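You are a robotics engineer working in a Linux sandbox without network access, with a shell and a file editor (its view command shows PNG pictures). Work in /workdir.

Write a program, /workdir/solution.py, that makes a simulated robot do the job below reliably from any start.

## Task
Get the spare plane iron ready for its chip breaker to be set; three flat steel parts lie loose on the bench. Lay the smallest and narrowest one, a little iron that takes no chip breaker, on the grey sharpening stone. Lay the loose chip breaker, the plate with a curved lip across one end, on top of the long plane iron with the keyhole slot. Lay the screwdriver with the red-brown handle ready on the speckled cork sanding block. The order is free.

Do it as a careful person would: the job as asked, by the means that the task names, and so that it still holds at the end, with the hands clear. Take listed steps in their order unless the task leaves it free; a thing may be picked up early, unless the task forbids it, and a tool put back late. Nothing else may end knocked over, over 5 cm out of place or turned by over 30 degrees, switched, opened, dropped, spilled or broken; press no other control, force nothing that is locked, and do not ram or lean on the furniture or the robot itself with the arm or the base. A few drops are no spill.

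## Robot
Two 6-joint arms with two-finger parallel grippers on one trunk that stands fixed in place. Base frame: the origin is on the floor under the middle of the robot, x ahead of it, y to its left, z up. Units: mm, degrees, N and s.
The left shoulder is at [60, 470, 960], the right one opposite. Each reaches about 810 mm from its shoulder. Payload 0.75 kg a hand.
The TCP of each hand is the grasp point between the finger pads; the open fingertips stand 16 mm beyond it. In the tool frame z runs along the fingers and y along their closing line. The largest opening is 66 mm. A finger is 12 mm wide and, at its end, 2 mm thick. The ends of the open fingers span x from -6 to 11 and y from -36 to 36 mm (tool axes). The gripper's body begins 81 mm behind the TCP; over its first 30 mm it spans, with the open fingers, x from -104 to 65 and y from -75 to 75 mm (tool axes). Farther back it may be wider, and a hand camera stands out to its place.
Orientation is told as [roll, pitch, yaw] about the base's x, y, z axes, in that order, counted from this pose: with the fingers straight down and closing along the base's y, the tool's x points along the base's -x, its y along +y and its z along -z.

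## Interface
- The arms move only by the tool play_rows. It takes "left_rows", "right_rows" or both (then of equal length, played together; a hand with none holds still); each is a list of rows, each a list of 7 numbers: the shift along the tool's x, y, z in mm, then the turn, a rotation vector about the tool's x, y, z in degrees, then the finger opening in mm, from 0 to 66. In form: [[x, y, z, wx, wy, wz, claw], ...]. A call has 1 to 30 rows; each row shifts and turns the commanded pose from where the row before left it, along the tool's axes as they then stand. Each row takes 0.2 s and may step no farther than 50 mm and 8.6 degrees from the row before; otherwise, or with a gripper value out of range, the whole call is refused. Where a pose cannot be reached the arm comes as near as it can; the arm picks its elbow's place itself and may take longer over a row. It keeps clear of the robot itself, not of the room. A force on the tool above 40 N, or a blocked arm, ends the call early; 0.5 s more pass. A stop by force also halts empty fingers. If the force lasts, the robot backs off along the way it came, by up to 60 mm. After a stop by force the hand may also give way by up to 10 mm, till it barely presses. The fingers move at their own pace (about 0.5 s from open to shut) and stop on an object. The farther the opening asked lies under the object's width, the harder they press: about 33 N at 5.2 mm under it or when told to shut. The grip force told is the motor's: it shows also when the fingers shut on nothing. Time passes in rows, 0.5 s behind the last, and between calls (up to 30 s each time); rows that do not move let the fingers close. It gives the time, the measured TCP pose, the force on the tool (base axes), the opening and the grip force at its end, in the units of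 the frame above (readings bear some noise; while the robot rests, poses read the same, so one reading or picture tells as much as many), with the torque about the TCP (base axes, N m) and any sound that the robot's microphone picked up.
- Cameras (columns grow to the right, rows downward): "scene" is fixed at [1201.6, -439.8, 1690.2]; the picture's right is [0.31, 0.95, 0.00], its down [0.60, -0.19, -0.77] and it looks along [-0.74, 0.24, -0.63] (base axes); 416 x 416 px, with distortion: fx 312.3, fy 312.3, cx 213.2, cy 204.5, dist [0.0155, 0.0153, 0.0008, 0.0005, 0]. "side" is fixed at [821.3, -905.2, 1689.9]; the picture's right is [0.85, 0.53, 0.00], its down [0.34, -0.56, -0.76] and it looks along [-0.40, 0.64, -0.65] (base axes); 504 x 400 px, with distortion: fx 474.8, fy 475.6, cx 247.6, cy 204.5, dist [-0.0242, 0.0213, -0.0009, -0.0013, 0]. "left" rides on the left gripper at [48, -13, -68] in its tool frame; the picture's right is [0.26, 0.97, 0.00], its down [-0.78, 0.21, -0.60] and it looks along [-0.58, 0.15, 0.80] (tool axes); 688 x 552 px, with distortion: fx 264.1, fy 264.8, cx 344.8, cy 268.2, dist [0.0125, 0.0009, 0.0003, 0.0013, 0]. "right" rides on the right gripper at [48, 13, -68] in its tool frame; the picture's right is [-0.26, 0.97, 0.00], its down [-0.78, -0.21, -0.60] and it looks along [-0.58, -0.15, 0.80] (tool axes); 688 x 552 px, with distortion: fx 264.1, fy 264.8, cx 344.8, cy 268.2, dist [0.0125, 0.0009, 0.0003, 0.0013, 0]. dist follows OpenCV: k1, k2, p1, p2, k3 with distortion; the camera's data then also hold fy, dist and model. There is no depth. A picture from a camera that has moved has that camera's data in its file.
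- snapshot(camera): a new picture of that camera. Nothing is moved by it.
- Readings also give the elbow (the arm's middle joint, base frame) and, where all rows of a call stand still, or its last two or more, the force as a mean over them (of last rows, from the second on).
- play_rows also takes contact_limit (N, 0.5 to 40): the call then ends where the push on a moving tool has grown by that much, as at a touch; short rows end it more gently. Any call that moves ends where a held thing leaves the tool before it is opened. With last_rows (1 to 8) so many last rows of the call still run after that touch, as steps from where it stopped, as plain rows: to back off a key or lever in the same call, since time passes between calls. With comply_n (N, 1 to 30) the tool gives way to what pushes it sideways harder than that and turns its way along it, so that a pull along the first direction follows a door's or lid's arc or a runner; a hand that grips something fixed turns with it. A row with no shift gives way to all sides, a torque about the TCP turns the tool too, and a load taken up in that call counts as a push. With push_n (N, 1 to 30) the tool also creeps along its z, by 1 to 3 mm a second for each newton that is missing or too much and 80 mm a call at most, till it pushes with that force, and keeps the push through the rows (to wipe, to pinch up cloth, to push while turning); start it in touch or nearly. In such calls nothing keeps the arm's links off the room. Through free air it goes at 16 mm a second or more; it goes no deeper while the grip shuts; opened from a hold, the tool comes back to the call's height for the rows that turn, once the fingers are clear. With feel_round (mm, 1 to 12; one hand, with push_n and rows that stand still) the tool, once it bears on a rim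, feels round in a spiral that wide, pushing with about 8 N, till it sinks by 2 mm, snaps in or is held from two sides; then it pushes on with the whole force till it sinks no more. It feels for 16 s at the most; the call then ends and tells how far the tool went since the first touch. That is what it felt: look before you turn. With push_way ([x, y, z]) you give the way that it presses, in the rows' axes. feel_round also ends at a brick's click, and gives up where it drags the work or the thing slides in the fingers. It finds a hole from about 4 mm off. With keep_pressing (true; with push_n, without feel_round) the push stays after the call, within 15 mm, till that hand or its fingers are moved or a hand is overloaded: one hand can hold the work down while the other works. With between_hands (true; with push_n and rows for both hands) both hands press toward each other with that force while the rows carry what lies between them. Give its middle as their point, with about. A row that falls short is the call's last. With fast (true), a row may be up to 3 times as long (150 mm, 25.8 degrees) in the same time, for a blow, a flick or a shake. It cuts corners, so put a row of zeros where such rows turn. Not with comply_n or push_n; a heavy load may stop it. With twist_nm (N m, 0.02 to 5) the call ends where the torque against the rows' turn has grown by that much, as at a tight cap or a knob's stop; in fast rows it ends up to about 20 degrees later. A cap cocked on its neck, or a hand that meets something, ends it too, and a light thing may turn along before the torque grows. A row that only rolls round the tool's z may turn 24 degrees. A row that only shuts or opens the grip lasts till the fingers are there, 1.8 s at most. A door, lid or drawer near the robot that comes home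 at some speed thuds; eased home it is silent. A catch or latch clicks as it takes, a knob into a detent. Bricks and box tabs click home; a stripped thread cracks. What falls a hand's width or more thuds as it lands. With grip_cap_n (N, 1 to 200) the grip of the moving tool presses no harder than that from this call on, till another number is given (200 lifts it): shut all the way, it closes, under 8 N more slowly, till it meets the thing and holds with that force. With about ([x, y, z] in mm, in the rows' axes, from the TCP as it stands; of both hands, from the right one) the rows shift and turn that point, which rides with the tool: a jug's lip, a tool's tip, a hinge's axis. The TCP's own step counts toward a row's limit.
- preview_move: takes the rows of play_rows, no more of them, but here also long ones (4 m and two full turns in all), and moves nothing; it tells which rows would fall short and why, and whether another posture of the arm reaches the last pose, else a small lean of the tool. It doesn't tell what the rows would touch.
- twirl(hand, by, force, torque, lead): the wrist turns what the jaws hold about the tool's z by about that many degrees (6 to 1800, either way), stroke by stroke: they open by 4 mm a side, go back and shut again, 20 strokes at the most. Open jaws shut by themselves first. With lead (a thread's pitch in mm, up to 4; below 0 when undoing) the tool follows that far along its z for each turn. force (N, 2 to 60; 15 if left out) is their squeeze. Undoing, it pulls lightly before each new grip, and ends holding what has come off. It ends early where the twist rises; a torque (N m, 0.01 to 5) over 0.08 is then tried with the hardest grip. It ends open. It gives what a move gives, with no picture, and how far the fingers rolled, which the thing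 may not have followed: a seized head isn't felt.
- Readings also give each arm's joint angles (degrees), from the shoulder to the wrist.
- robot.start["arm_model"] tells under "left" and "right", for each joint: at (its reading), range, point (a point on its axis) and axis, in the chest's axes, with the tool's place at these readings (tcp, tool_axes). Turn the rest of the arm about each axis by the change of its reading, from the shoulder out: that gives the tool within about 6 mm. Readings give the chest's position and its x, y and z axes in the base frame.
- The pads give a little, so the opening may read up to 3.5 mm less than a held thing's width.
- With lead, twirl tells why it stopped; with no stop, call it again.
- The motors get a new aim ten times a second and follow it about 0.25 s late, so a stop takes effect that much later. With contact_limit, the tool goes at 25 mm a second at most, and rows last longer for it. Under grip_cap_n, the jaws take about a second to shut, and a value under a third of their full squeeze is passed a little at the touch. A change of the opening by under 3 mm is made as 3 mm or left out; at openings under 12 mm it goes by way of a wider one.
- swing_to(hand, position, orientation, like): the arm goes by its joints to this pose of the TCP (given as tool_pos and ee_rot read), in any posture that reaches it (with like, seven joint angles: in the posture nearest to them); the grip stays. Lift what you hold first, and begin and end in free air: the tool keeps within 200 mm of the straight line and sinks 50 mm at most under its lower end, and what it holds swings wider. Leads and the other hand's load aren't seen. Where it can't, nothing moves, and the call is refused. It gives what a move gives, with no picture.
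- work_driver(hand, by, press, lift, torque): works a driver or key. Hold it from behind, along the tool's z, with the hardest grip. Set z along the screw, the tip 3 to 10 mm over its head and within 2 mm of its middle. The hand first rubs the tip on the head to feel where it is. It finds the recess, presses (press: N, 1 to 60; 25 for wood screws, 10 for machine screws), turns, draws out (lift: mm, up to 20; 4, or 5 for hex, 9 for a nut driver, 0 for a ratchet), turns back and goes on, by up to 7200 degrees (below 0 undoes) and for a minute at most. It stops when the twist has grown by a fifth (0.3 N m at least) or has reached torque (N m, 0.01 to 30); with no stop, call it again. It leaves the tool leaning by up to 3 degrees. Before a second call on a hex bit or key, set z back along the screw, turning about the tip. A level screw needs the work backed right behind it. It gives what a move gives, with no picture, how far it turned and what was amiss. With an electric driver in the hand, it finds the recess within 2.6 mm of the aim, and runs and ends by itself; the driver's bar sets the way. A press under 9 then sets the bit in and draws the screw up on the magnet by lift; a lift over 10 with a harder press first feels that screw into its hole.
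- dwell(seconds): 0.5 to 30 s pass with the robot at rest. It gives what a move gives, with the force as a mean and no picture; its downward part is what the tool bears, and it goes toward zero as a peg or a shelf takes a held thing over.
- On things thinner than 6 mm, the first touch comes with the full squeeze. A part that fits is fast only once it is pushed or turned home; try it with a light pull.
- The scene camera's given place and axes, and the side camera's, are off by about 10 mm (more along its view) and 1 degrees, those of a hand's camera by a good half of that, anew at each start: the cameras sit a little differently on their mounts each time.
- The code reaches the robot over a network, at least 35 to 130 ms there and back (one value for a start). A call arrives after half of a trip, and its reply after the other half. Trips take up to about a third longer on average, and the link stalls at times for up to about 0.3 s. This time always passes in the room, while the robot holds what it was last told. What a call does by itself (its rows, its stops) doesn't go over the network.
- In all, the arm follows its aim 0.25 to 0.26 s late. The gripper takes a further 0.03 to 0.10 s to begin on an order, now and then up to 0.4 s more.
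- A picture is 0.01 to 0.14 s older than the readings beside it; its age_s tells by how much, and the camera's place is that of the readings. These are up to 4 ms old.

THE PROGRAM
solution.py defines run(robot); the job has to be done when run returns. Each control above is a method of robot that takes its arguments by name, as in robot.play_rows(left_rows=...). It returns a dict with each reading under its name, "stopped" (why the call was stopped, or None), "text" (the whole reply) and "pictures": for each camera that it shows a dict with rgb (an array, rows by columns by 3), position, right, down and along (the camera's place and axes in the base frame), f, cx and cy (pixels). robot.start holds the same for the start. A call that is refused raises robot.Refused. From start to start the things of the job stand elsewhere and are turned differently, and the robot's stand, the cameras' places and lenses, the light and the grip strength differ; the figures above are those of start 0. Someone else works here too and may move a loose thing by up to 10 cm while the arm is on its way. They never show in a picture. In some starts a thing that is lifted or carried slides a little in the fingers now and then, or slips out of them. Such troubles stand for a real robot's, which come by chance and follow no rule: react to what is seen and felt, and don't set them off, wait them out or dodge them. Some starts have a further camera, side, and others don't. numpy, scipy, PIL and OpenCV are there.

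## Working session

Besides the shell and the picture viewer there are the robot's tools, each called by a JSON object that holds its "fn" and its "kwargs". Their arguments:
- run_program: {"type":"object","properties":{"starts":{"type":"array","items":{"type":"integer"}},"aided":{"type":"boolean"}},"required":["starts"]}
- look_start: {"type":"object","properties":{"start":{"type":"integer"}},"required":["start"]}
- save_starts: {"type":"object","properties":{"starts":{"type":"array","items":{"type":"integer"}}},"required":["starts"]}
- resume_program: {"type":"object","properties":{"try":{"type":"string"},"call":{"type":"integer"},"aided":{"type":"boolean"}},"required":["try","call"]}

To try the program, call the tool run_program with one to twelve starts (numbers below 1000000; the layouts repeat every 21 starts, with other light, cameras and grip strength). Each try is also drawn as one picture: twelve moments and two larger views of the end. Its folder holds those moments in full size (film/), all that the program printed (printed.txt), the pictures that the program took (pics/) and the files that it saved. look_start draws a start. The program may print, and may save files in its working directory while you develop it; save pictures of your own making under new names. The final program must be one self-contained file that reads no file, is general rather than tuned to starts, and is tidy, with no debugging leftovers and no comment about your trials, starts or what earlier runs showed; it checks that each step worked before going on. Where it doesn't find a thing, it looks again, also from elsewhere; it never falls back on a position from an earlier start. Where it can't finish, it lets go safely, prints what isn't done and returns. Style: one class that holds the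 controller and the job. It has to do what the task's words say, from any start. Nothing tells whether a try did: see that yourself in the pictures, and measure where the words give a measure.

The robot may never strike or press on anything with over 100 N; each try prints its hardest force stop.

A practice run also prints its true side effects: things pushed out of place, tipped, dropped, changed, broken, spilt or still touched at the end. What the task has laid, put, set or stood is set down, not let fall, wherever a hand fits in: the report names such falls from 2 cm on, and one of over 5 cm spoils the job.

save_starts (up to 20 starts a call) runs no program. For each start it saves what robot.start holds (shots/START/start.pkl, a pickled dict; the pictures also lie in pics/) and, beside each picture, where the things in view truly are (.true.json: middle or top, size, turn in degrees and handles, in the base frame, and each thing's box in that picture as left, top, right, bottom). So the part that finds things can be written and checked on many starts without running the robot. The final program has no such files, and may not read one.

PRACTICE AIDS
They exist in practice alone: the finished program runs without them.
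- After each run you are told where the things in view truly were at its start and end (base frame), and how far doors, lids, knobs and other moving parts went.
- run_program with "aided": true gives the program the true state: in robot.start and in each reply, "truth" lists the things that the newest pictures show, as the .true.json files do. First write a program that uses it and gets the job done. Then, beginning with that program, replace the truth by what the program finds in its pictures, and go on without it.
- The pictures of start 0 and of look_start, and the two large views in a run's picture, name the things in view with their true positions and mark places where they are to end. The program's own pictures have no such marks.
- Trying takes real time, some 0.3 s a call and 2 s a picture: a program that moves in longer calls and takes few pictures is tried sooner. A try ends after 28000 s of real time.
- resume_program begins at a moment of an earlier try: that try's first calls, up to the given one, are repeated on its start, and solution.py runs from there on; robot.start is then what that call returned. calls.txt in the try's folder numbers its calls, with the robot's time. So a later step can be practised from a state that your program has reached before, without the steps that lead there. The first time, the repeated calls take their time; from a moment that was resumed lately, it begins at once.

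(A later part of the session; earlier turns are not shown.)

{"fn": "run_program", "kwargs": {"starts": [2033,2034,2035,2036,2037,2038,2039,2040,2041,2042]}}

```text
start 2033: the program ran to its end; ended at 234 s after 163 calls; force stops 0; side effects: none; picture: runs/039_start2033/film.png
truly, at the start (base frame, mm): block plane iron middle [518.0, -10.0, 881.0], turned -128.0 degrees; diamond sharpening stone middle [540.0, -218.0, 893.0], turned 86.0 degrees; spare chip breaker middle [490.0, 123.0, 888.0], turned 0.0 degrees; spare iron middle [554.0, -82.0, 881.0], turned -63.0 degrees; chip breaker screwdriver middle [487.0, 399.0, 890.0], turned 168.0 degrees; sanding block middle [594.0, 121.0, 895.0], turned 128.0 degrees; spare chip breaker screw middle [490.0, 142.0, 883.0], turned to 179.9 degrees (shut 0.0, open 180.0); smoothing plane lever cap middle [555.0, -535.0, 939.0], turned -8.0 degrees; smoothing plane chip breaker middle [555.0, -533.0, 932.0], turned -8.0 degrees; smoothing plane iron middle [558.0, -509.0, 950.0], turned -8.0 degrees; smoothing plane cam lever middle [562.0, -488.0, 988.0], turned to -0.0 degrees (shut 0.0, open 95.0); poplar batten middle [599.0, -636.0, 884.0], turned -7.0 degrees; smoothing plane middle [557.0, -516.0, 942.0], turned -8.0 degrees; smoothing plane depth wheel middle [560.0, -496.0, 914.0], turned to 60.0 degrees (shut -120.0, open 240.0); smoothing plane lateral lever middle [565.0, -465.0, 985.0], turned to 0.0 degrees (shut -24.0, open 24.0); jack plane chip breaker middle [656.0, -508.0, 933.0], turned -9.0 degrees
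truly, at the end (base frame, mm): block plane iron middle [543.0, -217.0, 907.0], turned 86.0 degrees; diamond sharpening stone middle [540.0, -218.0, 893.0], turned 86.0 degrees; spare chip breaker middle [548.0, -84.0, 891.0], turned -63.0 degrees; spare iron middle [554.0, -82.0, 881.0], turned -63.0 degrees; chip breaker screwdriver middle [597.0, 107.0, 920.0], turned 48.0 degrees; sanding block middle [594.0, 121.0, 895.0], turned 128.0 degrees; smoothing plane lateral lever middle [565.0, -465.0, 985.0], turned to 0.0 degrees (shut -24.0, open 24.0); smoothing plane cam lever middle [562.0, -488.0, 988.0], turned to -0.0 degrees (shut 0.0, open 95.0); smoothing plane iron middle [558.0, -509.0, 950.0], turned -8.0 degrees; smoothing plane lever cap middle [555.0, -535.0, 939.0], turned -8.0 degrees; smoothing plane middle [557.0, -516.0, 942.0], turned -8.0 degrees; smoothing plane depth wheel middle [560.0, -496.0, 914.0], turned to 60.0 degrees (shut -120.0, open 240.0); smoothing plane chip breaker middle [555.0, -533.0, 932.0], turned -8.0 degrees; jack plane cam lever middle [663.0, -465.0, 988.0], turned to -0.0 degrees (shut 0.0, open 95.0); jack plane lateral lever middle [666.0, -442.0, 986.0], turned to 0.0 degrees (shut -24.0, open 24.0); beeswax block middle [610.0, 400.0, 891.0], turned 70.0 degrees
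truly, parts that move: spare chip breaker screw turns from 0 (shut) to 180 (open) degrees: 179.9 at the start, 178.1 to 179.9 on the way, 178.4 at the end; smoothing plane cam lever turns from 0 (shut) to 95 (open) degrees: -0 at the start, -0 to -0 on the way, -0 at the end; smoothing plane depth wheel turns from -120 (shut) to 240 (open) degrees: 60 at the start, 60 to 60 on the way, 60 at the end; smoothing plane lateral lever turns from -24 (shut) to 24 (open) degrees: 0 at the start, 0 to 0 on the way, 0 at the end; jack plane cam lever turns from 0 (shut) to 95 (open) degrees: -0 at the start, -0 to -0 on the way, -0 at the end; jack plane lateral lever turns from -24 (shut) to 24 (open) degrees: 0 at the start, 0 to 0 on the way, 0 at the end; jack plane depth wheel turns from -120 (shut) to 240 (open) degrees: 60 at the start, 60 to 60 on the way, 60 at the end; short jack plane depth wheel turns from -120 (shut) to 240 (open) degrees: 60 at the start, 60 to 60 on the way, 60 at the end
done

start 2034: the program ran to its end; ended at 148 s after 99 calls; force stops 0; side effects: none; picture: runs/039_start2034/film.png
truly, at the start (base frame, mm): block plane iron middle [434.0, -76.0, 881.0], turned -18.0 degrees; diamond sharpening stone middle [540.0, -270.0, 893.0], turned 90.0 degrees; spare chip breaker middle [440.0, 73.0, 888.0], turned 0.0 degrees; spare iron middle [504.0, -132.0, 881.0], turned -63.0 degrees; chip breaker screwdriver middle [356.0, 274.0, 890.0], turned -76.0 degrees; sanding block middle [555.0, 73.0, 895.0], turned -137.0 degrees; spare chip breaker screw middle [440.0, 92.0, 883.0], turned to 179.9 degrees (shut 0.0, open 180.0); smoothing plane lever cap middle [505.0, -585.0, 939.0], turned -8.0 degrees; smoothing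 plane chip breaker middle [505.0, -583.0, 932.0], turned -8.0 degrees; smoothing plane iron middle [508.0, -559.0, 950.0], turned -8.0 degrees; smoothing plane cam lever middle [512.0, -538.0, 988.0], turned to -0.0 degrees (shut 0.0, open 95.0); poplar batten middle [549.0, -686.0, 884.0], turned -7.0 degrees; smoothing plane middle [507.0, -566.0, 942.0], turned -8.0 degrees; smoothing plane depth wheel middle [510.0, -546.0, 914.0], turned to 60.0 degrees (shut -120.0, open 240.0); smoothing plane lateral lever middle [515.0, -515.0, 985.0], turned to 0.0 degrees (shut -24.0, open 24.0); jack plane lever cap middle [605.0, -561.0, 939.0], turned -9.0 degrees
truly, at the end (base frame, mm): block plane iron middle [541.0, -269.0, 907.0], turned -90.0 degrees; diamond sharpening stone middle [540.0, -270.0, 893.0], turned 90.0 degrees; spare chip breaker middle [496.0, -132.0, 891.0], turned -64.0 degrees; spare iron middle [502.0, -127.0, 881.0], turned -63.0 degrees; chip breaker screwdriver middle [561.0, 61.0, 920.0], turned 93.0 degrees; sanding block middle [555.0, 73.0, 895.0], turned -137.0 degrees; smoothing plane lateral lever middle [515.0, -515.0, 985.0], turned to 0.0 degrees (shut -24.0, open 24.0); smoothing plane cam lever middle [512.0, -538.0, 988.0], turned to -0.0 degrees (shut 0.0, open 95.0); smoothing plane iron middle [508.0, -559.0, 950.0], turned -8.0 degrees; smoothing plane depth wheel middle [510.0, -546.0, 914.0], turned to 60.0 degrees (shut -120.0, open 240.0); smoothing plane middle [507.0, -566.0, 942.0], turned -8.0 degrees; smoothing plane lever cap middle [505.0, -585.0, 939.0], turned -8.0 degrees; smoothing plane chip breaker middle [505.0, -583.0, 932.0], turned -8.0 degrees; jack plane lateral lever middle [616.0, -492.0, 986.0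], turned to 0.0 degrees (shut -24.0, open 24.0); beeswax block middle [560.0, 350.0, 891.0], turned 70.0 degrees; jack plane cam lever middle [613.0, -515.0, 988.0], turned to -0.0 degrees (shut 0.0, open 95.0)
truly, parts that move: spare chip breaker screw turns from 0 (shut) to 180 (open) degrees: 179.9 at the start, 179.9 to 180 on the way, 180 at the end; smoothing plane cam lever turns from 0 (shut) to 95 (open) degrees: -0 at the start, -0 to -0 on the way, -0 at the end; smoothing plane depth wheel turns from -120 (shut) to 240 (open) degrees: 60 at the start, 60 to 60 on the way, 60 at the end; smoothing plane lateral lever turns from -24 (shut) to 24 (open) degrees: 0 at the start, 0 to 0 on the way, 0 at the end; jack plane lateral lever turns from -24 (shut) to 24 (open) degrees: 0 at the start, 0 to 0 on the way, 0 at the end; jack plane cam lever turns from 0 (shut) to 95 (open) degrees: -0 at the start, -0 to -0 on the way, -0 at the end; jack plane depth wheel turns from -120 (shut) to 240 (open) degrees: 60 at the start, 60 to 60 on the way, 60 at the end; short jack plane depth wheel turns from -120 (shut) to 240 (open) degrees: 60 at the start, 60 to 60 on the way, 60 at the end
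transfer failed: stopped in row 17 (right hand): the held thing left the tool
done

start 2035: the program ran to its end; ended at 195 s after 142 calls; force stops 0; side effects: none; picture: runs/039_start2035/film.png
truly, at the start (base frame, mm): block plane iron middle [463.0, -73.0, 881.0], turned 117.0 degrees; diamond sharpening stone middle [540.0, -270.0, 893.0], turned 90.0 degrees; spare chip breaker middle [440.0, 73.0, 888.0], turned 0.0 degrees; spare iron middle [504.0, -132.0, 881.0], turned -63.0 degrees; chip breaker screwdriver middle [423.0, 274.0, 890.0], turned -169.0 degrees; sanding block middle [548.0, 220.0, 895.0], turned -138.0 degrees; spare chip breaker screw middle [440.0, 92.0, 883.0], turned to 179.9 degrees (shut 0.0, open 180.0); smoothing plane lateral lever middle [515.0, -515.0, 985.0], turned to 0.0 degrees (shut -24.0, open 24.0); beeswax block middle [560.0, 350.0, 891.0], turned 70.0 degrees; smoothing plane cam lever middle [512.0, -538.0, 988.0], turned to -0.0 degrees (shut 0.0, open 95.0)
truly, at the end (base frame, mm): block plane iron middle [533.0, -262.0, 907.0], turned 89.0 degrees; diamond sharpening stone middle [540.0, -270.0, 893.0], turned 90.0 degrees; spare chip breaker middle [496.0, -134.0, 891.0], turned -63.0 degrees; spare iron middle [504.0, -132.0, 881.0], turned -63.0 degrees; chip breaker screwdriver middle [558.0, 232.0, 920.0], turned 122.0 degrees; sanding block middle [548.0, 220.0, 895.0], turned -138.0 degrees; smoothing plane lateral lever middle [515.0, -515.0, 985.0], turned to 0.0 degrees (shut -24.0, open 24.0); smoothing plane cam lever middle [512.0, -538.0, 988.0], turned to -0.0 degrees (shut 0.0, open 95.0); smoothing plane iron middle [508.0, -559.0, 950.0], turned -8.0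 degrees; smoothing plane depth wheel middle [510.0, -546.0, 914.0], turned to 60.0 degrees (shut -120.0, open 240.0); smoothing plane middle [507.0, -566.0, 942.0], turned -8.0 degrees; smoothing plane lever cap middle [505.0, -585.0, 939.0], turned -8.0 degrees; smoothing plane chip breaker middle [505.0, -583.0, 932.0], turned -8.0 degrees; jack plane cam lever middle [613.0, -515.0, 988.0], turned to -0.0 degrees (shut 0.0, open 95.0); beeswax block middle [561.0, 350.0, 891.0], turned 70.0 degrees; jack plane iron middle [609.0, -535.0, 950.0], turned -9.0 degrees
truly, parts that move: spare chip breaker screw turns from 0 (shut) to 180 (open) degrees: 179.9 at the start, 179.4 to 180 on the way, 179.4 at the end; smoothing plane lateral lever turns from -24 (shut) to 24 (open) degrees: 0 at the start, 0 to 0 on the way, 0 at the end; smoothing plane cam lever turns from 0 (shut) to 95 (open) degrees: -0 at the start, -0 to -0 on the way, -0 at the end; smoothing plane depth wheel turns from -120 (shut) to 240 (open) degrees: 60 at the start, 60 to 60 on the way, 60 at the end; jack plane lateral lever turns from -24 (shut) to 24 (open) degrees: 0 at the start, 0 to 0 on the way, 0 at the end; jack plane cam lever turns from 0 (shut) to 95 (open) degrees: -0 at the start, -0 to -0 on the way, -0 at the end; short jack plane depth wheel turns from -120 (shut) to 240 (open) degrees: 60 at the start, 60 to 60 on the way, 60 at the end; short jack plane cam lever turns from 0 (shut) to 95 (open) degrees: -0 at the start, -0 to -0 on the way, -0 at the end
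transfer failed: stopped in row 10 (right hand): the held thing left the tool
transfer failed: stopped in row 19 (left hand): the held thing left the tool
transfer failed: stopped in row 7 (left hand): the held thing left the tool
done

start 2036: the program ran to its end; ended at 188 s after 127 calls; force stops 0; side effects: none; picture: runs/039_start2036/film.png
truly, at the start (base frame, mm): block plane iron middle [451.0, 73.0, 881.0], turned 92.0 degrees; diamond sharpening stone middle [492.0, -170.0, 893.0], turned 86.0 degrees; spare chip breaker middle [440.0, 173.0, 888.0], turned 0.0 degrees; spare iron middle [504.0, -32.0, 881.0], turned -63.0 degrees; chip breaker screwdriver middle [565.0, 338.0, 890.0], turned -62.0 degrees; sanding block middle [610.0, 207.0, 895.0], turned 139.0 degrees; spare chip breaker screw middle [440.0, 192.0, 883.0], turned to 179.9 degrees (shut 0.0, open 180.0); beeswax block middle [560.0, 450.0, 891.0], turned 70.0 degrees; smoothing plane lateral lever middle [515.0, -415.0, 985.0], turned to 0.0 degrees (shut -24.0, open 24.0)
truly, at the end (base frame, mm): block plane iron middle [491.0, -165.0, 907.0], turned 86.0 degrees; diamond sharpening stone middle [492.0, -170.0, 893.0], turned 86.0 degrees; spare chip breaker middle [495.0, -35.0, 891.0], turned -63.0 degrees; spare iron middle [504.0, -32.0, 881.0], turned -63.0 degrees; chip breaker screwdriver middle [596.0, 213.0, 920.0], turned -123.0 degrees; sanding block middle [610.0, 207.0, 895.0], turned 139.0 degrees; smoothing plane cam lever middle [512.0, -438.0, 988.0], turned to -0.0 degrees (shut 0.0, open 95.0); smoothing plane lateral lever middle [515.0, -415.0, 985.0], turned to 0.0 degrees (shut -24.0, open 24.0); smoothing plane iron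 middle [508.0, -459.0, 950.0], turned -8.0 degrees; smoothing plane lever cap middle [505.0, -485.0, 939.0], turned -8.0 degrees; smoothing plane chip breaker middle [505.0, -483.0, 932.0], turned -8.0 degrees; smoothing plane middle [507.0, -466.0, 942.0], turned -8.0 degrees; smoothing plane depth wheel middle [510.0, -446.0, 914.0], turned to 60.0 degrees (shut -120.0, open 240.0); jack plane cam lever middle [613.0, -415.0, 988.0], turned to -0.0 degrees (shut 0.0, open 95.0); jack plane lateral lever middle [616.0, -392.0, 986.0], turned to 0.0 degrees (shut -24.0, open 24.0); beeswax block middle [560.0, 450.0, 891.0], turned 70.0 degrees
truly, parts that move: spare chip breaker screw turns from 0 (shut) to 180 (open) degrees: 179.9 at the start, 178.3 to 180 on the way, 178.3 at the end; smoothing plane lateral lever turns from -24 (shut) to 24 (open) degrees: 0 at the start, 0 to 0 on the way, 0 at the end; smoothing plane cam lever turns from 0 (shut) to 95 (open) degrees: -0 at the start, -0 to -0 on the way, -0 at the end; smoothing plane depth wheel turns from -120 (shut) to 240 (open) degrees: 60 at the start, 60 to 60 on the way, 60 at the end; jack plane cam lever turns from 0 (shut) to 95 (open) degrees: -0 at the start, -0 to -0 on the way, -0 at the end; jack plane lateral lever turns from -24 (shut) to 24 (open) degrees: 0 at the start, 0 to 0 on the way, 0 at the end; short jack plane depth wheel turns from -120 (shut) to 240 (open) degrees: 60 at the start, 60 to 60 on the way, 60 at the end; short jack plane cam lever turns from 0 (shut) to 95 (open) degrees: -0 at the start, -0 to -0 on the way, -0 at the end
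done

start 2037: the program ran to its end; ended at 204 s after 153 calls; force stops 0; side effects: none; picture: runs/039_start2037/film.png
truly, at the start (base frame, mm): block plane iron middle [514.0, -26.0, 881.0], turned -71.0 degrees; diamond sharpening stone middle [540.0, -220.0, 893.0], turned 90.0 degrees; spare chip breaker middle [440.0, 123.0, 888.0], turned 0.0 degrees; spare iron middle [504.0, -82.0, 883.0], turned -63.0 degrees; chip breaker screwdriver middle [651.0, 264.0, 890.0], turned 88.0 degrees; sanding block middle [538.0, 89.0, 895.0], turned -171.0 degrees; spare chip breaker screw middle [440.0, 142.0, 883.0], turned to 179.9 degrees (shut 0.0, open 180.0); beeswax block middle [560.0, 400.0, 891.0], turned 70.0 degrees
truly, at the end (base frame, mm): block plane iron middle [539.0, -213.0, 907.0], turned -90.0 degrees; diamond sharpening stone middle [540.0, -220.0, 893.0], turned 90.0 degrees; spare chip breaker middle [498.0, -87.0, 891.0], turned -62.0 degrees; spare iron middle [508.0, -85.0, 881.0], turned -62.0 degrees; chip breaker screwdriver middle [557.0, 92.0, 920.0], turned 88.0 degrees; sanding block middle [539.0, 90.0, 895.0], turned -171.0 degrees; smoothing plane lateral lever middle [515.0, -465.0, 985.0], turned to 0.0 degrees (shut -24.0, open 24.0); smoothing plane cam lever middle [512.0, -488.0, 988.0], turned to -0.0 degrees (shut 0.0, open 95.0); smoothing plane iron middle [508.0, -509.0, 950.0], turned -8.0 degrees; smoothing plane lever cap middle [505.0, -535.0, 939.0], turned -8.0 degrees; smoothing plane middle [507.0, -516.0, 942.0], turned -8.0 degrees; smoothing plane depth wheel middle [510.0, -496.0, 914.0], turned to 60.0 degrees (shut -120.0, open 240.0); smoothing plane chip breaker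 middle [505.0, -533.0, 932.0], turned -8.0 degrees; jack plane cam lever middle [613.0, -465.0, 988.0], turned to -0.0 degrees (shut 0.0, open 95.0); beeswax block middle [560.0, 400.0, 891.0], turned 70.0 degrees; jack plane iron middle [609.0, -485.0, 950.0], turned -9.0 degrees
truly, parts that move: spare chip breaker screw turns from 0 (shut) to 180 (open) degrees: 179.9 at the start, 179.6 to 180 on the way, 179.6 at the end; smoothing plane lateral lever turns from -24 (shut) to 24 (open) degrees: 0 at the start, 0 to 0 on the way, 0 at the end; smoothing plane cam lever turns from 0 (shut) to 95 (open) degrees: -0 at the start, -0 to -0 on the way, -0 at the end; smoothing plane depth wheel turns from -120 (shut) to 240 (open) degrees: 60 at the start, 60 to 60 on the way, 60 at the end; jack plane cam lever turns from 0 (shut) to 95 (open) degrees: -0 at the start, -0 to -0 on the way, -0 at the end; jack plane depth wheel turns from -120 (shut) to 240 (open) degrees: 60 at the start, 60 to 60 on the way, 60 at the end; jack plane lateral lever turns from -24 (shut) to 24 (open) degrees: 0 at the start, 0 to 0 on the way, 0 at the end; short jack plane cam lever turns from 0 (shut) to 95 (open) degrees: -0 at the start, -0 to -0 on the way, -0 at the end
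transfer failed: stopped in row 7 (right hand): the held thing left the tool
transfer failed: stopped in row 14 (right hand): the held thing left the tool
done

start 2038: the program ran to its end; ended at 169 s after 127 calls; force stops 0; side effects: none; picture: runs/039_start2038/film.png
truly, at the start (base frame, mm): block plane iron middle [499.0, -17.0, 881.0], turned -89.0 degrees; diamond sharpening stone middle [540.0, -220.0, 893.0], turned 90.0 degrees; spare chip breaker middle [440.0, 123.0, 888.0], turned 0.0 degrees; spare iron middle [504.0, -82.0, 881.0], turned -63.0 degrees; chip breaker screwdriver middle [519.0, 298.0, 890.0], turned 109.0 degrees; sanding block middle [584.0, 78.0, 895.0], turned 167.0 degrees; spare chip breaker screw middle [440.0, 142.0, 883.0], turned to 179.9 degrees (shut 0.0, open 180.0); beeswax block middle [560.0, 400.0, 891.0], turned 70.0 degrees; smoothing plane lateral lever middle [515.0, -465.0, 985.0], turned to 0.0 degrees (shut -24.0, open 24.0); short jack plane cam lever middle [806.0, 254.0, 985.0], turned to -0.0 degrees (shut 0.0, open 95.0)
truly, at the end (base frame, mm): block plane iron middle [536.0, -214.0, 907.0], turned -90.0 degrees; diamond sharpening stone middle [540.0, -220.0, 893.0], turned 90.0 degrees; spare chip breaker middle [498.0, -84.0, 891.0], turned -63.0 degrees; spare iron middle [504.0, -82.0, 881.0], turned -63.0 degrees; chip breaker screwdriver middle [594.0, 84.0, 920.0], turned 68.0 degrees; sanding block middle [584.0, 78.0, 895.0], turned 167.0 degrees; smoothing plane cam lever middle [512.0, -488.0, 988.0], turned to -0.0 degrees (shut 0.0, open 95.0); smoothing plane iron middle [508.0, -509.0, 950.0], turned -8.0 degrees; smoothing plane lever cap middle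 [505.0, -535.0, 939.0], turned -8.0 degrees; smoothing plane middle [507.0, -516.0, 942.0], turned -8.0 degrees; smoothing plane depth wheel middle [510.0, -496.0, 914.0], turned to 60.0 degrees (shut -120.0, open 240.0); smoothing plane chip breaker middle [505.0, -533.0, 932.0], turned -8.0 degrees; jack plane cam lever middle [613.0, -465.0, 988.0], turned to -0.0 degrees (shut 0.0, open 95.0); beeswax block middle [560.0, 400.0, 891.0], turned 70.0 degrees; jack plane iron middle [609.0, -485.0, 950.0], turned -9.0 degrees; jack plane lever cap middle [605.0, -511.0, 939.0], turned -9.0 degrees
truly, parts that move: spare chip breaker screw turns from 0 (shut) to 180 (open) degrees: 179.9 at the start, 177.1 to 180 on the way, 177.1 at the end; smoothing plane lateral lever turns from -24 (shut) to 24 (open) degrees: 0 at the start, 0 to 0 on the way, 0 at the end; short jack plane cam lever turns from 0 (shut) to 95 (open) degrees: -0 at the start, -0 to -0 on the way, -0 at the end; smoothing plane cam lever turns from 0 (shut) to 95 (open) degrees: -0 at the start, -0 to -0 on the way, -0 at the end; jack plane cam lever turns from 0 (shut) to 95 (open) degrees: -0 at the start, -0 to -0 on the way, -0 at the end; smoothing plane depth wheel turns from -120 (shut) to 240 (open) degrees: 60 at the start, 60 to 60 on the way, 60 at the end; short jack plane depth wheel turns from -120 (shut) to 240 (open) degrees: 60 at the start, 60 to 60 on the way, 60 at the end; short jack plane lateral lever turns from -24 (shut) to 24 (open) degrees: 0 at the start, 0 to 0 on the way, 0 at the end
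transfer failed: stopped in row 7 (right hand): the held thing left the tool
done

start 2039: the program ran to its end; ended at 193 s after 142 calls; force stops 0; side effects: none; picture: runs/039_start2039/film.png
truly, at the start (base frame, mm): block plane iron middle [507.0, 119.0, 881.0], turned -2.0 degrees; diamond sharpening stone middle [511.0, -216.0, 893.0], turned -84.0 degrees; spare chip breaker middle [440.0, 123.0, 888.0], turned 0.0 degrees; spare iron middle [504.0, -82.0, 881.0], turned -63.0 degrees; chip breaker screwdriver middle [447.0, 284.0, 890.0], turned -179.0 degrees; sanding block middle [617.0, 125.0, 895.0], turned 168.0 degrees; beeswax block middle [560.0, 400.0, 891.0], turned 70.0 degrees; short jack plane cam lever middle [806.0, 254.0, 985.0], turned to -0.0 degrees (shut 0.0, open 95.0)
truly, at the end (base frame, mm): block plane iron middle [508.0, -213.0, 907.0], turned -84.0 degrees; diamond sharpening stone middle [511.0, -216.0, 893.0], turned -84.0 degrees; spare chip breaker middle [496.0, -86.0, 890.0], turned -64.0 degrees; spare iron middle [504.0, -82.0, 881.0], turned -63.0 degrees; chip breaker screwdriver middle [629.0, 133.0, 920.0], turned 68.0 degrees; sanding block middle [617.0, 125.0, 895.0], turned 168.0 degrees; smoothing plane lateral lever middle [515.0, -465.0, 985.0], turned to 0.0 degrees (shut -24.0, open 24.0); smoothing plane cam lever middle [512.0, -488.0, 988.0], turned to -0.0 degrees (shut 0.0, open 95.0); smoothing plane iron middle [508.0, -509.0, 950.0], turned -8.0 degrees; smoothing plane lever cap middle [505.0, -535.0, 939.0], turned -8.0 degrees; smoothing plane middle [507.0, -516.0, 942.0], turned -8.0 degrees; smoothing plane depth wheel middle [510.0, -496.0, 914.0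], turned to 60.0 degrees (shut -120.0, open 240.0); smoothing plane chip breaker middle [505.0, -533.0, 932.0], turned -8.0 degrees; jack plane cam lever middle [613.0, -465.0, 988.0], turned to -0.0 degrees (shut 0.0, open 95.0); beeswax block middle [560.0, 400.0, 891.0], turned 70.0 degrees; jack plane iron middle [609.0, -485.0, 950.0], turned -9.0 degrees
truly, parts that move: short jack plane cam lever turns from 0 (shut) to 95 (open) degrees: -0 at the start, -0 to -0 on the way, -0 at the end; smoothing plane lateral lever turns from -24 (shut) to 24 (open) degrees: 0 at the start, 0 to 0 on the way, 0 at the end; smoothing plane cam lever turns from 0 (shut) to 95 (open) degrees: -0 at the start, -0 to -0 on the way, -0 at the end; spare chip breaker screw turns from 0 (shut) to 180 (open) degrees: 179.9 at the start, 179.7 to 180 on the way, 179.7 at the end; jack plane depth wheel turns from -120 (shut) to 240 (open) degrees: 60 at the start, 60 to 60 on the way, 60 at the end; jack plane cam lever turns from 0 (shut) to 95 (open) degrees: -0 at the start, -0 to -0 on the way, -0 at the end; smoothing plane depth wheel turns from -120 (shut) to 240 (open) degrees: 60 at the start, 60 to 60 on the way, 60 at the end; short jack plane depth wheel turns from -120 (shut) to 240 (open) degrees: 60 at the start, 60 to 60 on the way, 60 at the end
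transfer failed: it has moved
done

start 2040: the program ran to its end; ended at 166 s after 118 calls; force stops 0; side effects: none; picture: runs/039_start2040/film.png
truly, at the start (base frame, mm): block plane iron middle [473.0, -13.0, 881.0], turned 161.0 degrees; diamond sharpening stone middle [598.0, -221.0, 893.0], turned -89.0 degrees; spare chip breaker middle [440.0, 123.0, 888.0], turned 0.0 degrees; spare iron middle [504.0, -82.0, 881.0], turned -63.0 degrees; chip breaker screwdriver middle [421.0, 274.0, 890.0], turned -56.0 degrees; sanding block middle [601.0, 100.0, 895.0], turned -144.0 degrees; spare chip breaker screw middle [440.0, 142.0, 883.0], turned to 179.9 degrees (shut 0.0, open 180.0); beeswax block middle [560.0, 400.0, 891.0], turned 70.0 degrees; smoothing plane lateral lever middle [515.0, -465.0, 985.0], turned to 0.0 degrees (shut -24.0, open 24.0)
truly, at the end (base frame, mm): block plane iron middle [595.0, -215.0, 907.0], turned 90.0 degrees; diamond sharpening stone middle [598.0, -221.0, 893.0], turned -89.0 degrees; spare chip breaker middle [499.0, -84.0, 890.0], turned -63.0 degrees; spare iron middle [504.0, -82.0, 881.0], turned -63.0 degrees; chip breaker screwdriver middle [606.0, 85.0, 920.0], turned 87.0 degrees; sanding block middle [601.0, 100.0, 895.0], turned -144.0 degrees; smoothing plane lateral lever middle [515.0, -465.0, 985.0], turned to 0.0 degrees (shut -24.0, open 24.0); smoothing plane cam lever middle [512.0, -488.0, 988.0], turned to -0.0 degrees (shut 0.0, open 95.0); smoothing plane iron middle [508.0, -509.0, 950.0], turned -8.0 degrees; smoothing plane lever cap middle [505.0, -535.0, 939.0], turned -8.0 degrees; smoothing plane middle [507.0, -516.0, 942.0], turned -8.0 degrees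; smoothing plane depth wheel middle [510.0, -496.0, 914.0], turned to 60.0 degrees (shut -120.0, open 240.0); smoothing plane chip breaker middle [505.0, -533.0, 932.0], turned -8.0 degrees; jack plane cam lever middle [613.0, -465.0, 988.0], turned to -0.0 degrees (shut 0.0, open 95.0); jack plane lateral lever middle [616.0, -442.0, 986.0], turned to 0.0 degrees (shut -24.0, open 24.0); beeswax block middle [560.0, 400.0, 891.0], turned 70.0 degrees
truly, parts that move: spare chip breaker screw turns from 0 (shut) to 180 (open) degrees: 179.9 at the start, 178.9 to 179.9 on the way, 179.1 at the end; smoothing plane lateral lever turns from -24 (shut) to 24 (open) degrees: 0 at the start, 0 to 0 on the way, 0 at the end; smoothing plane cam lever turns from 0 (shut) to 95 (open) degrees: -0 at the start, -0 to -0 on the way, -0 at the end; smoothing plane depth wheel turns from -120 (shut) to 240 (open) degrees: 60 at the start, 60 to 60 on the way, 60 at the end; jack plane cam lever turns from 0 (shut) to 95 (open) degrees: -0 at the start, -0 to -0 on the way, -0 at the end; jack plane lateral lever turns from -24 (shut) to 24 (open) degrees: 0 at the start, 0 to 0 on the way, 0 at the end; short jack plane depth wheel turns from -120 (shut) to 240 (open) degrees: 60 at the start, 60 to 60 on the way, 60 at the end; short jack plane cam lever turns from 0 (shut) to 95 (open) degrees: -0 at the start, -0 to -0 on the way, -0 at the end
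done

start 2041: the program ran to its end; ended at 164 s after 119 calls; force stops 0; side effects: none; picture: runs/039_start2041/film.png
truly, at the start (base frame, mm): block plane iron middle [490.0, -2.0, 881.0], turned -53.0 degrees; diamond sharpening stone middle [540.0, -220.0, 893.0], turned 90.0 degrees; spare chip breaker middle [440.0, 123.0, 888.0], turned 0.0 degrees; spare iron middle [504.0, -82.0, 881.0], turned -63.0 degrees; chip breaker screwdriver middle [422.0, 312.0, 890.0], turned 51.0 degrees; sanding block middle [550.0, 138.0, 895.0], turned -176.0 degrees; spare chip breaker screw middle [440.0, 142.0, 883.0], turned to 179.9 degrees (shut 0.0, open 180.0); beeswax block middle [560.0, 400.0, 891.0], turned 70.0 degrees; smoothing plane lateral lever middle [515.0, -465.0, 985.0], turned to 0.0 degrees (shut -24.0, open 24.0)
truly, at the end (base frame, mm): block plane iron middle [538.0, -212.0, 907.0], turned -90.0 degrees; diamond sharpening stone middle [540.0, -220.0, 893.0], turned 90.0 degrees; spare chip breaker middle [496.0, -85.0, 890.0], turned -62.0 degrees; spare iron middle [505.0, -82.0, 881.0], turned -63.0 degrees; chip breaker screwdriver middle [565.0, 135.0, 920.0], turned 85.0 degrees; sanding block middle [551.0, 132.0, 895.0], turned -174.0 degrees; smoothing plane cam lever middle [512.0, -488.0, 988.0], turned to -0.0 degrees (shut 0.0, open 95.0); smoothing plane iron middle [508.0, -509.0, 950.0], turned -8.0 degrees; smoothing plane lever cap middle [505.0, -535.0, 939.0], turned -8.0 degrees; smoothing plane middle [507.0, -516.0, 942.0], turned -8.0 degrees; smoothing plane depth wheel middle [510.0, -496.0, 914.0], turned to 60.0 degrees (shut -120.0, open 240.0); smoothing plane chip breaker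 middle [505.0, -533.0, 932.0], turned -8.0 degrees; jack plane cam lever middle [613.0, -465.0, 988.0], turned to -0.0 degrees (shut 0.0, open 95.0); beeswax block middle [560.0, 400.0, 891.0], turned 70.0 degrees; jack plane iron middle [609.0, -485.0, 950.0], turned -9.0 degrees; jack plane lever cap middle [605.0, -511.0, 939.0], turned -9.0 degrees
truly, parts that move: spare chip breaker screw turns from 0 (shut) to 180 (open) degrees: 179.9 at the start, 179.5 to 180 on the way, 179.5 at the end; smoothing plane lateral lever turns from -24 (shut) to 24 (open) degrees: 0 at the start, 0 to 0 on the way, 0 at the end; smoothing plane cam lever turns from 0 (shut) to 95 (open) degrees: -0 at the start, -0 to -0 on the way, -0 at the end; smoothing plane depth wheel turns from -120 (shut) to 240 (open) degrees: 60 at the start, 60 to 60 on the way, 60 at the end; jack plane cam lever turns from 0 (shut) to 95 (open) degrees: -0 at the start, -0 to -0 on the way, -0 at the end; short jack plane depth wheel turns from -120 (shut) to 240 (open) degrees: 60 at the start, 60 to 60 on the way, 60 at the end; short jack plane cam lever turns from 0 (shut) to 95 (open) degrees: -0 at the start, -0 to -0 on the way, -0 at the end; short jack plane lateral lever turns from -24 (shut) to 24 (open) degrees: 0 at the start, 0 to 0 on the way, 0 at the end
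transfer failed: stopped in row 8 (right hand): the held thing left the tool
done

start 2042: the program ran to its end; ended at 116 s after 84 calls; force stops 0; side effects: none; picture: runs/039_start2042/film.png
truly, at the start (base frame, mm): block plane iron middle [434.0, -74.0, 881.0], turned -13.0 degrees; diamond sharpening stone middle [518.0, -266.0, 893.0], turned -83.0 degrees; spare chip breaker middle [440.0, 73.0, 888.0], turned 0.0 degrees; spare iron middle [504.0, -132.0, 881.0], turned -63.0 degrees; chip breaker screwdriver middle [405.0, 277.0, 890.0], turned 51.0 degrees; sanding block middle [626.0, 109.0, 895.0], turned 0.0 degrees; spare chip breaker screw middle [440.0, 92.0, 883.0], turned to 179.9 degrees (shut 0.0, open 180.0); beeswax block middle [560.0, 350.0, 891.0], turned 70.0 degrees; smoothing plane lateral lever middle [515.0, -515.0, 985.0], turned to 0.0 degrees (shut -24.0, open 24.0); smoothing plane cam lever middle [512.0, -538.0, 988.0], turned to -0.0 degrees (shut 0.0, open 95.0); smoothing plane depth wheel middle [510.0, -546.0, 914.0], turned to 60.0 degrees (shut -120.0, open 240.0)
truly, at the end (base frame, mm): block plane iron middle [518.0, -262.0, 907.0], turned -84.0 degrees; diamond sharpening stone middle [518.0, -266.0, 893.0], turned -83.0 degrees; spare chip breaker middle [497.0, -135.0, 890.0], turned -63.0 degrees; spare iron middle [504.0, -132.0, 881.0], turned -63.0 degrees; chip breaker screwdriver middle [638.0, 99.0, 920.0], turned 70.0 degrees; sanding block middle [626.0, 109.0, 895.0], turned 0.0 degrees; smoothing plane lateral lever middle [515.0, -515.0, 985.0], turned to 0.0 degrees (shut -24.0, open 24.0); smoothing plane cam lever middle [512.0, -538.0, 988.0], turned to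 -0.0 degrees (shut 0.0, open 95.0); smoothing plane iron middle [508.0, -559.0, 950.0], turned -8.0 degrees; smoothing plane depth wheel middle [510.0, -546.0, 914.0], turned to 60.0 degrees (shut -120.0, open 240.0); smoothing plane middle [507.0, -566.0, 942.0], turned -8.0 degrees; smoothing plane lever cap middle [505.0, -585.0, 939.0], turned -8.0 degrees; smoothing plane chip breaker middle [505.0, -583.0, 932.0], turned -8.0 degrees; jack plane cam lever middle [613.0, -515.0, 988.0], turned to -0.0 degrees (shut 0.0, open 95.0); beeswax block middle [560.0, 350.0, 891.0], turned 70.0 degrees; jack plane iron middle [609.0, -535.0, 950.0], turned -9.0 degrees
truly, parts that move: spare chip breaker screw turns from 0 (shut) to 180 (open) degrees: 179.9 at the start, 179.9 to 180 on the way, 179.9 at the end; smoothing plane lateral lever turns from -24 (shut) to 24 (open) degrees: 0 at the start, 0 to 0 on the way, 0 at the end; smoothing plane cam lever turns from 0 (shut) to 95 (open) degrees: -0 at the start, -0 to -0 on the way, -0 at the end; smoothing plane depth wheel turns from -120 (shut) to 240 (open) degrees: 60 at the start, 60 to 60 on the way, 60 at the end; jack plane cam lever turns from 0 (shut) to 95 (open) degrees: -0 at the start, -0 to -0 on the way, -0 at the end; jack plane lateral lever turns from -24 (shut) to 24 (open) degrees: 0 at the start, 0 to 0 on the way, 0 at the end; jack plane depth wheel turns from -120 (shut) to 240 (open) degrees: 60 at the start, 60 to 60 on the way, 60 at the end; short jack plane depth wheel turns from -120 (shut) to 240 (open) degrees: 60 at the start, 60 to 60 on the way, 60 at the end
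done
```

```bash
cd /workdir && md5sum solution.py final_v4.py && wc -l solution.py && ls && ls -d */ | head -50
```

```text
d434a6988d206db36d6bf91411a6a037  solution.py
d434a6988d206db36d6bf91411a6a037  final_v4.py
1509 solution.py
cand_v3.py
cand_v4.py
dev
final_v1.py
final_v2.py
final_v3.py
final_v4.py
pics
runs
shots
solution.py
src
src_backup_024
src_backup_v1
src_backup_v2
src_backup_v3
start0
tmp
dev/
pics/
runs/
shots/
src/
src_backup_024/
src_backup_v1/
src_backup_v2/
src_backup_v3/
start0/
tmp/
```

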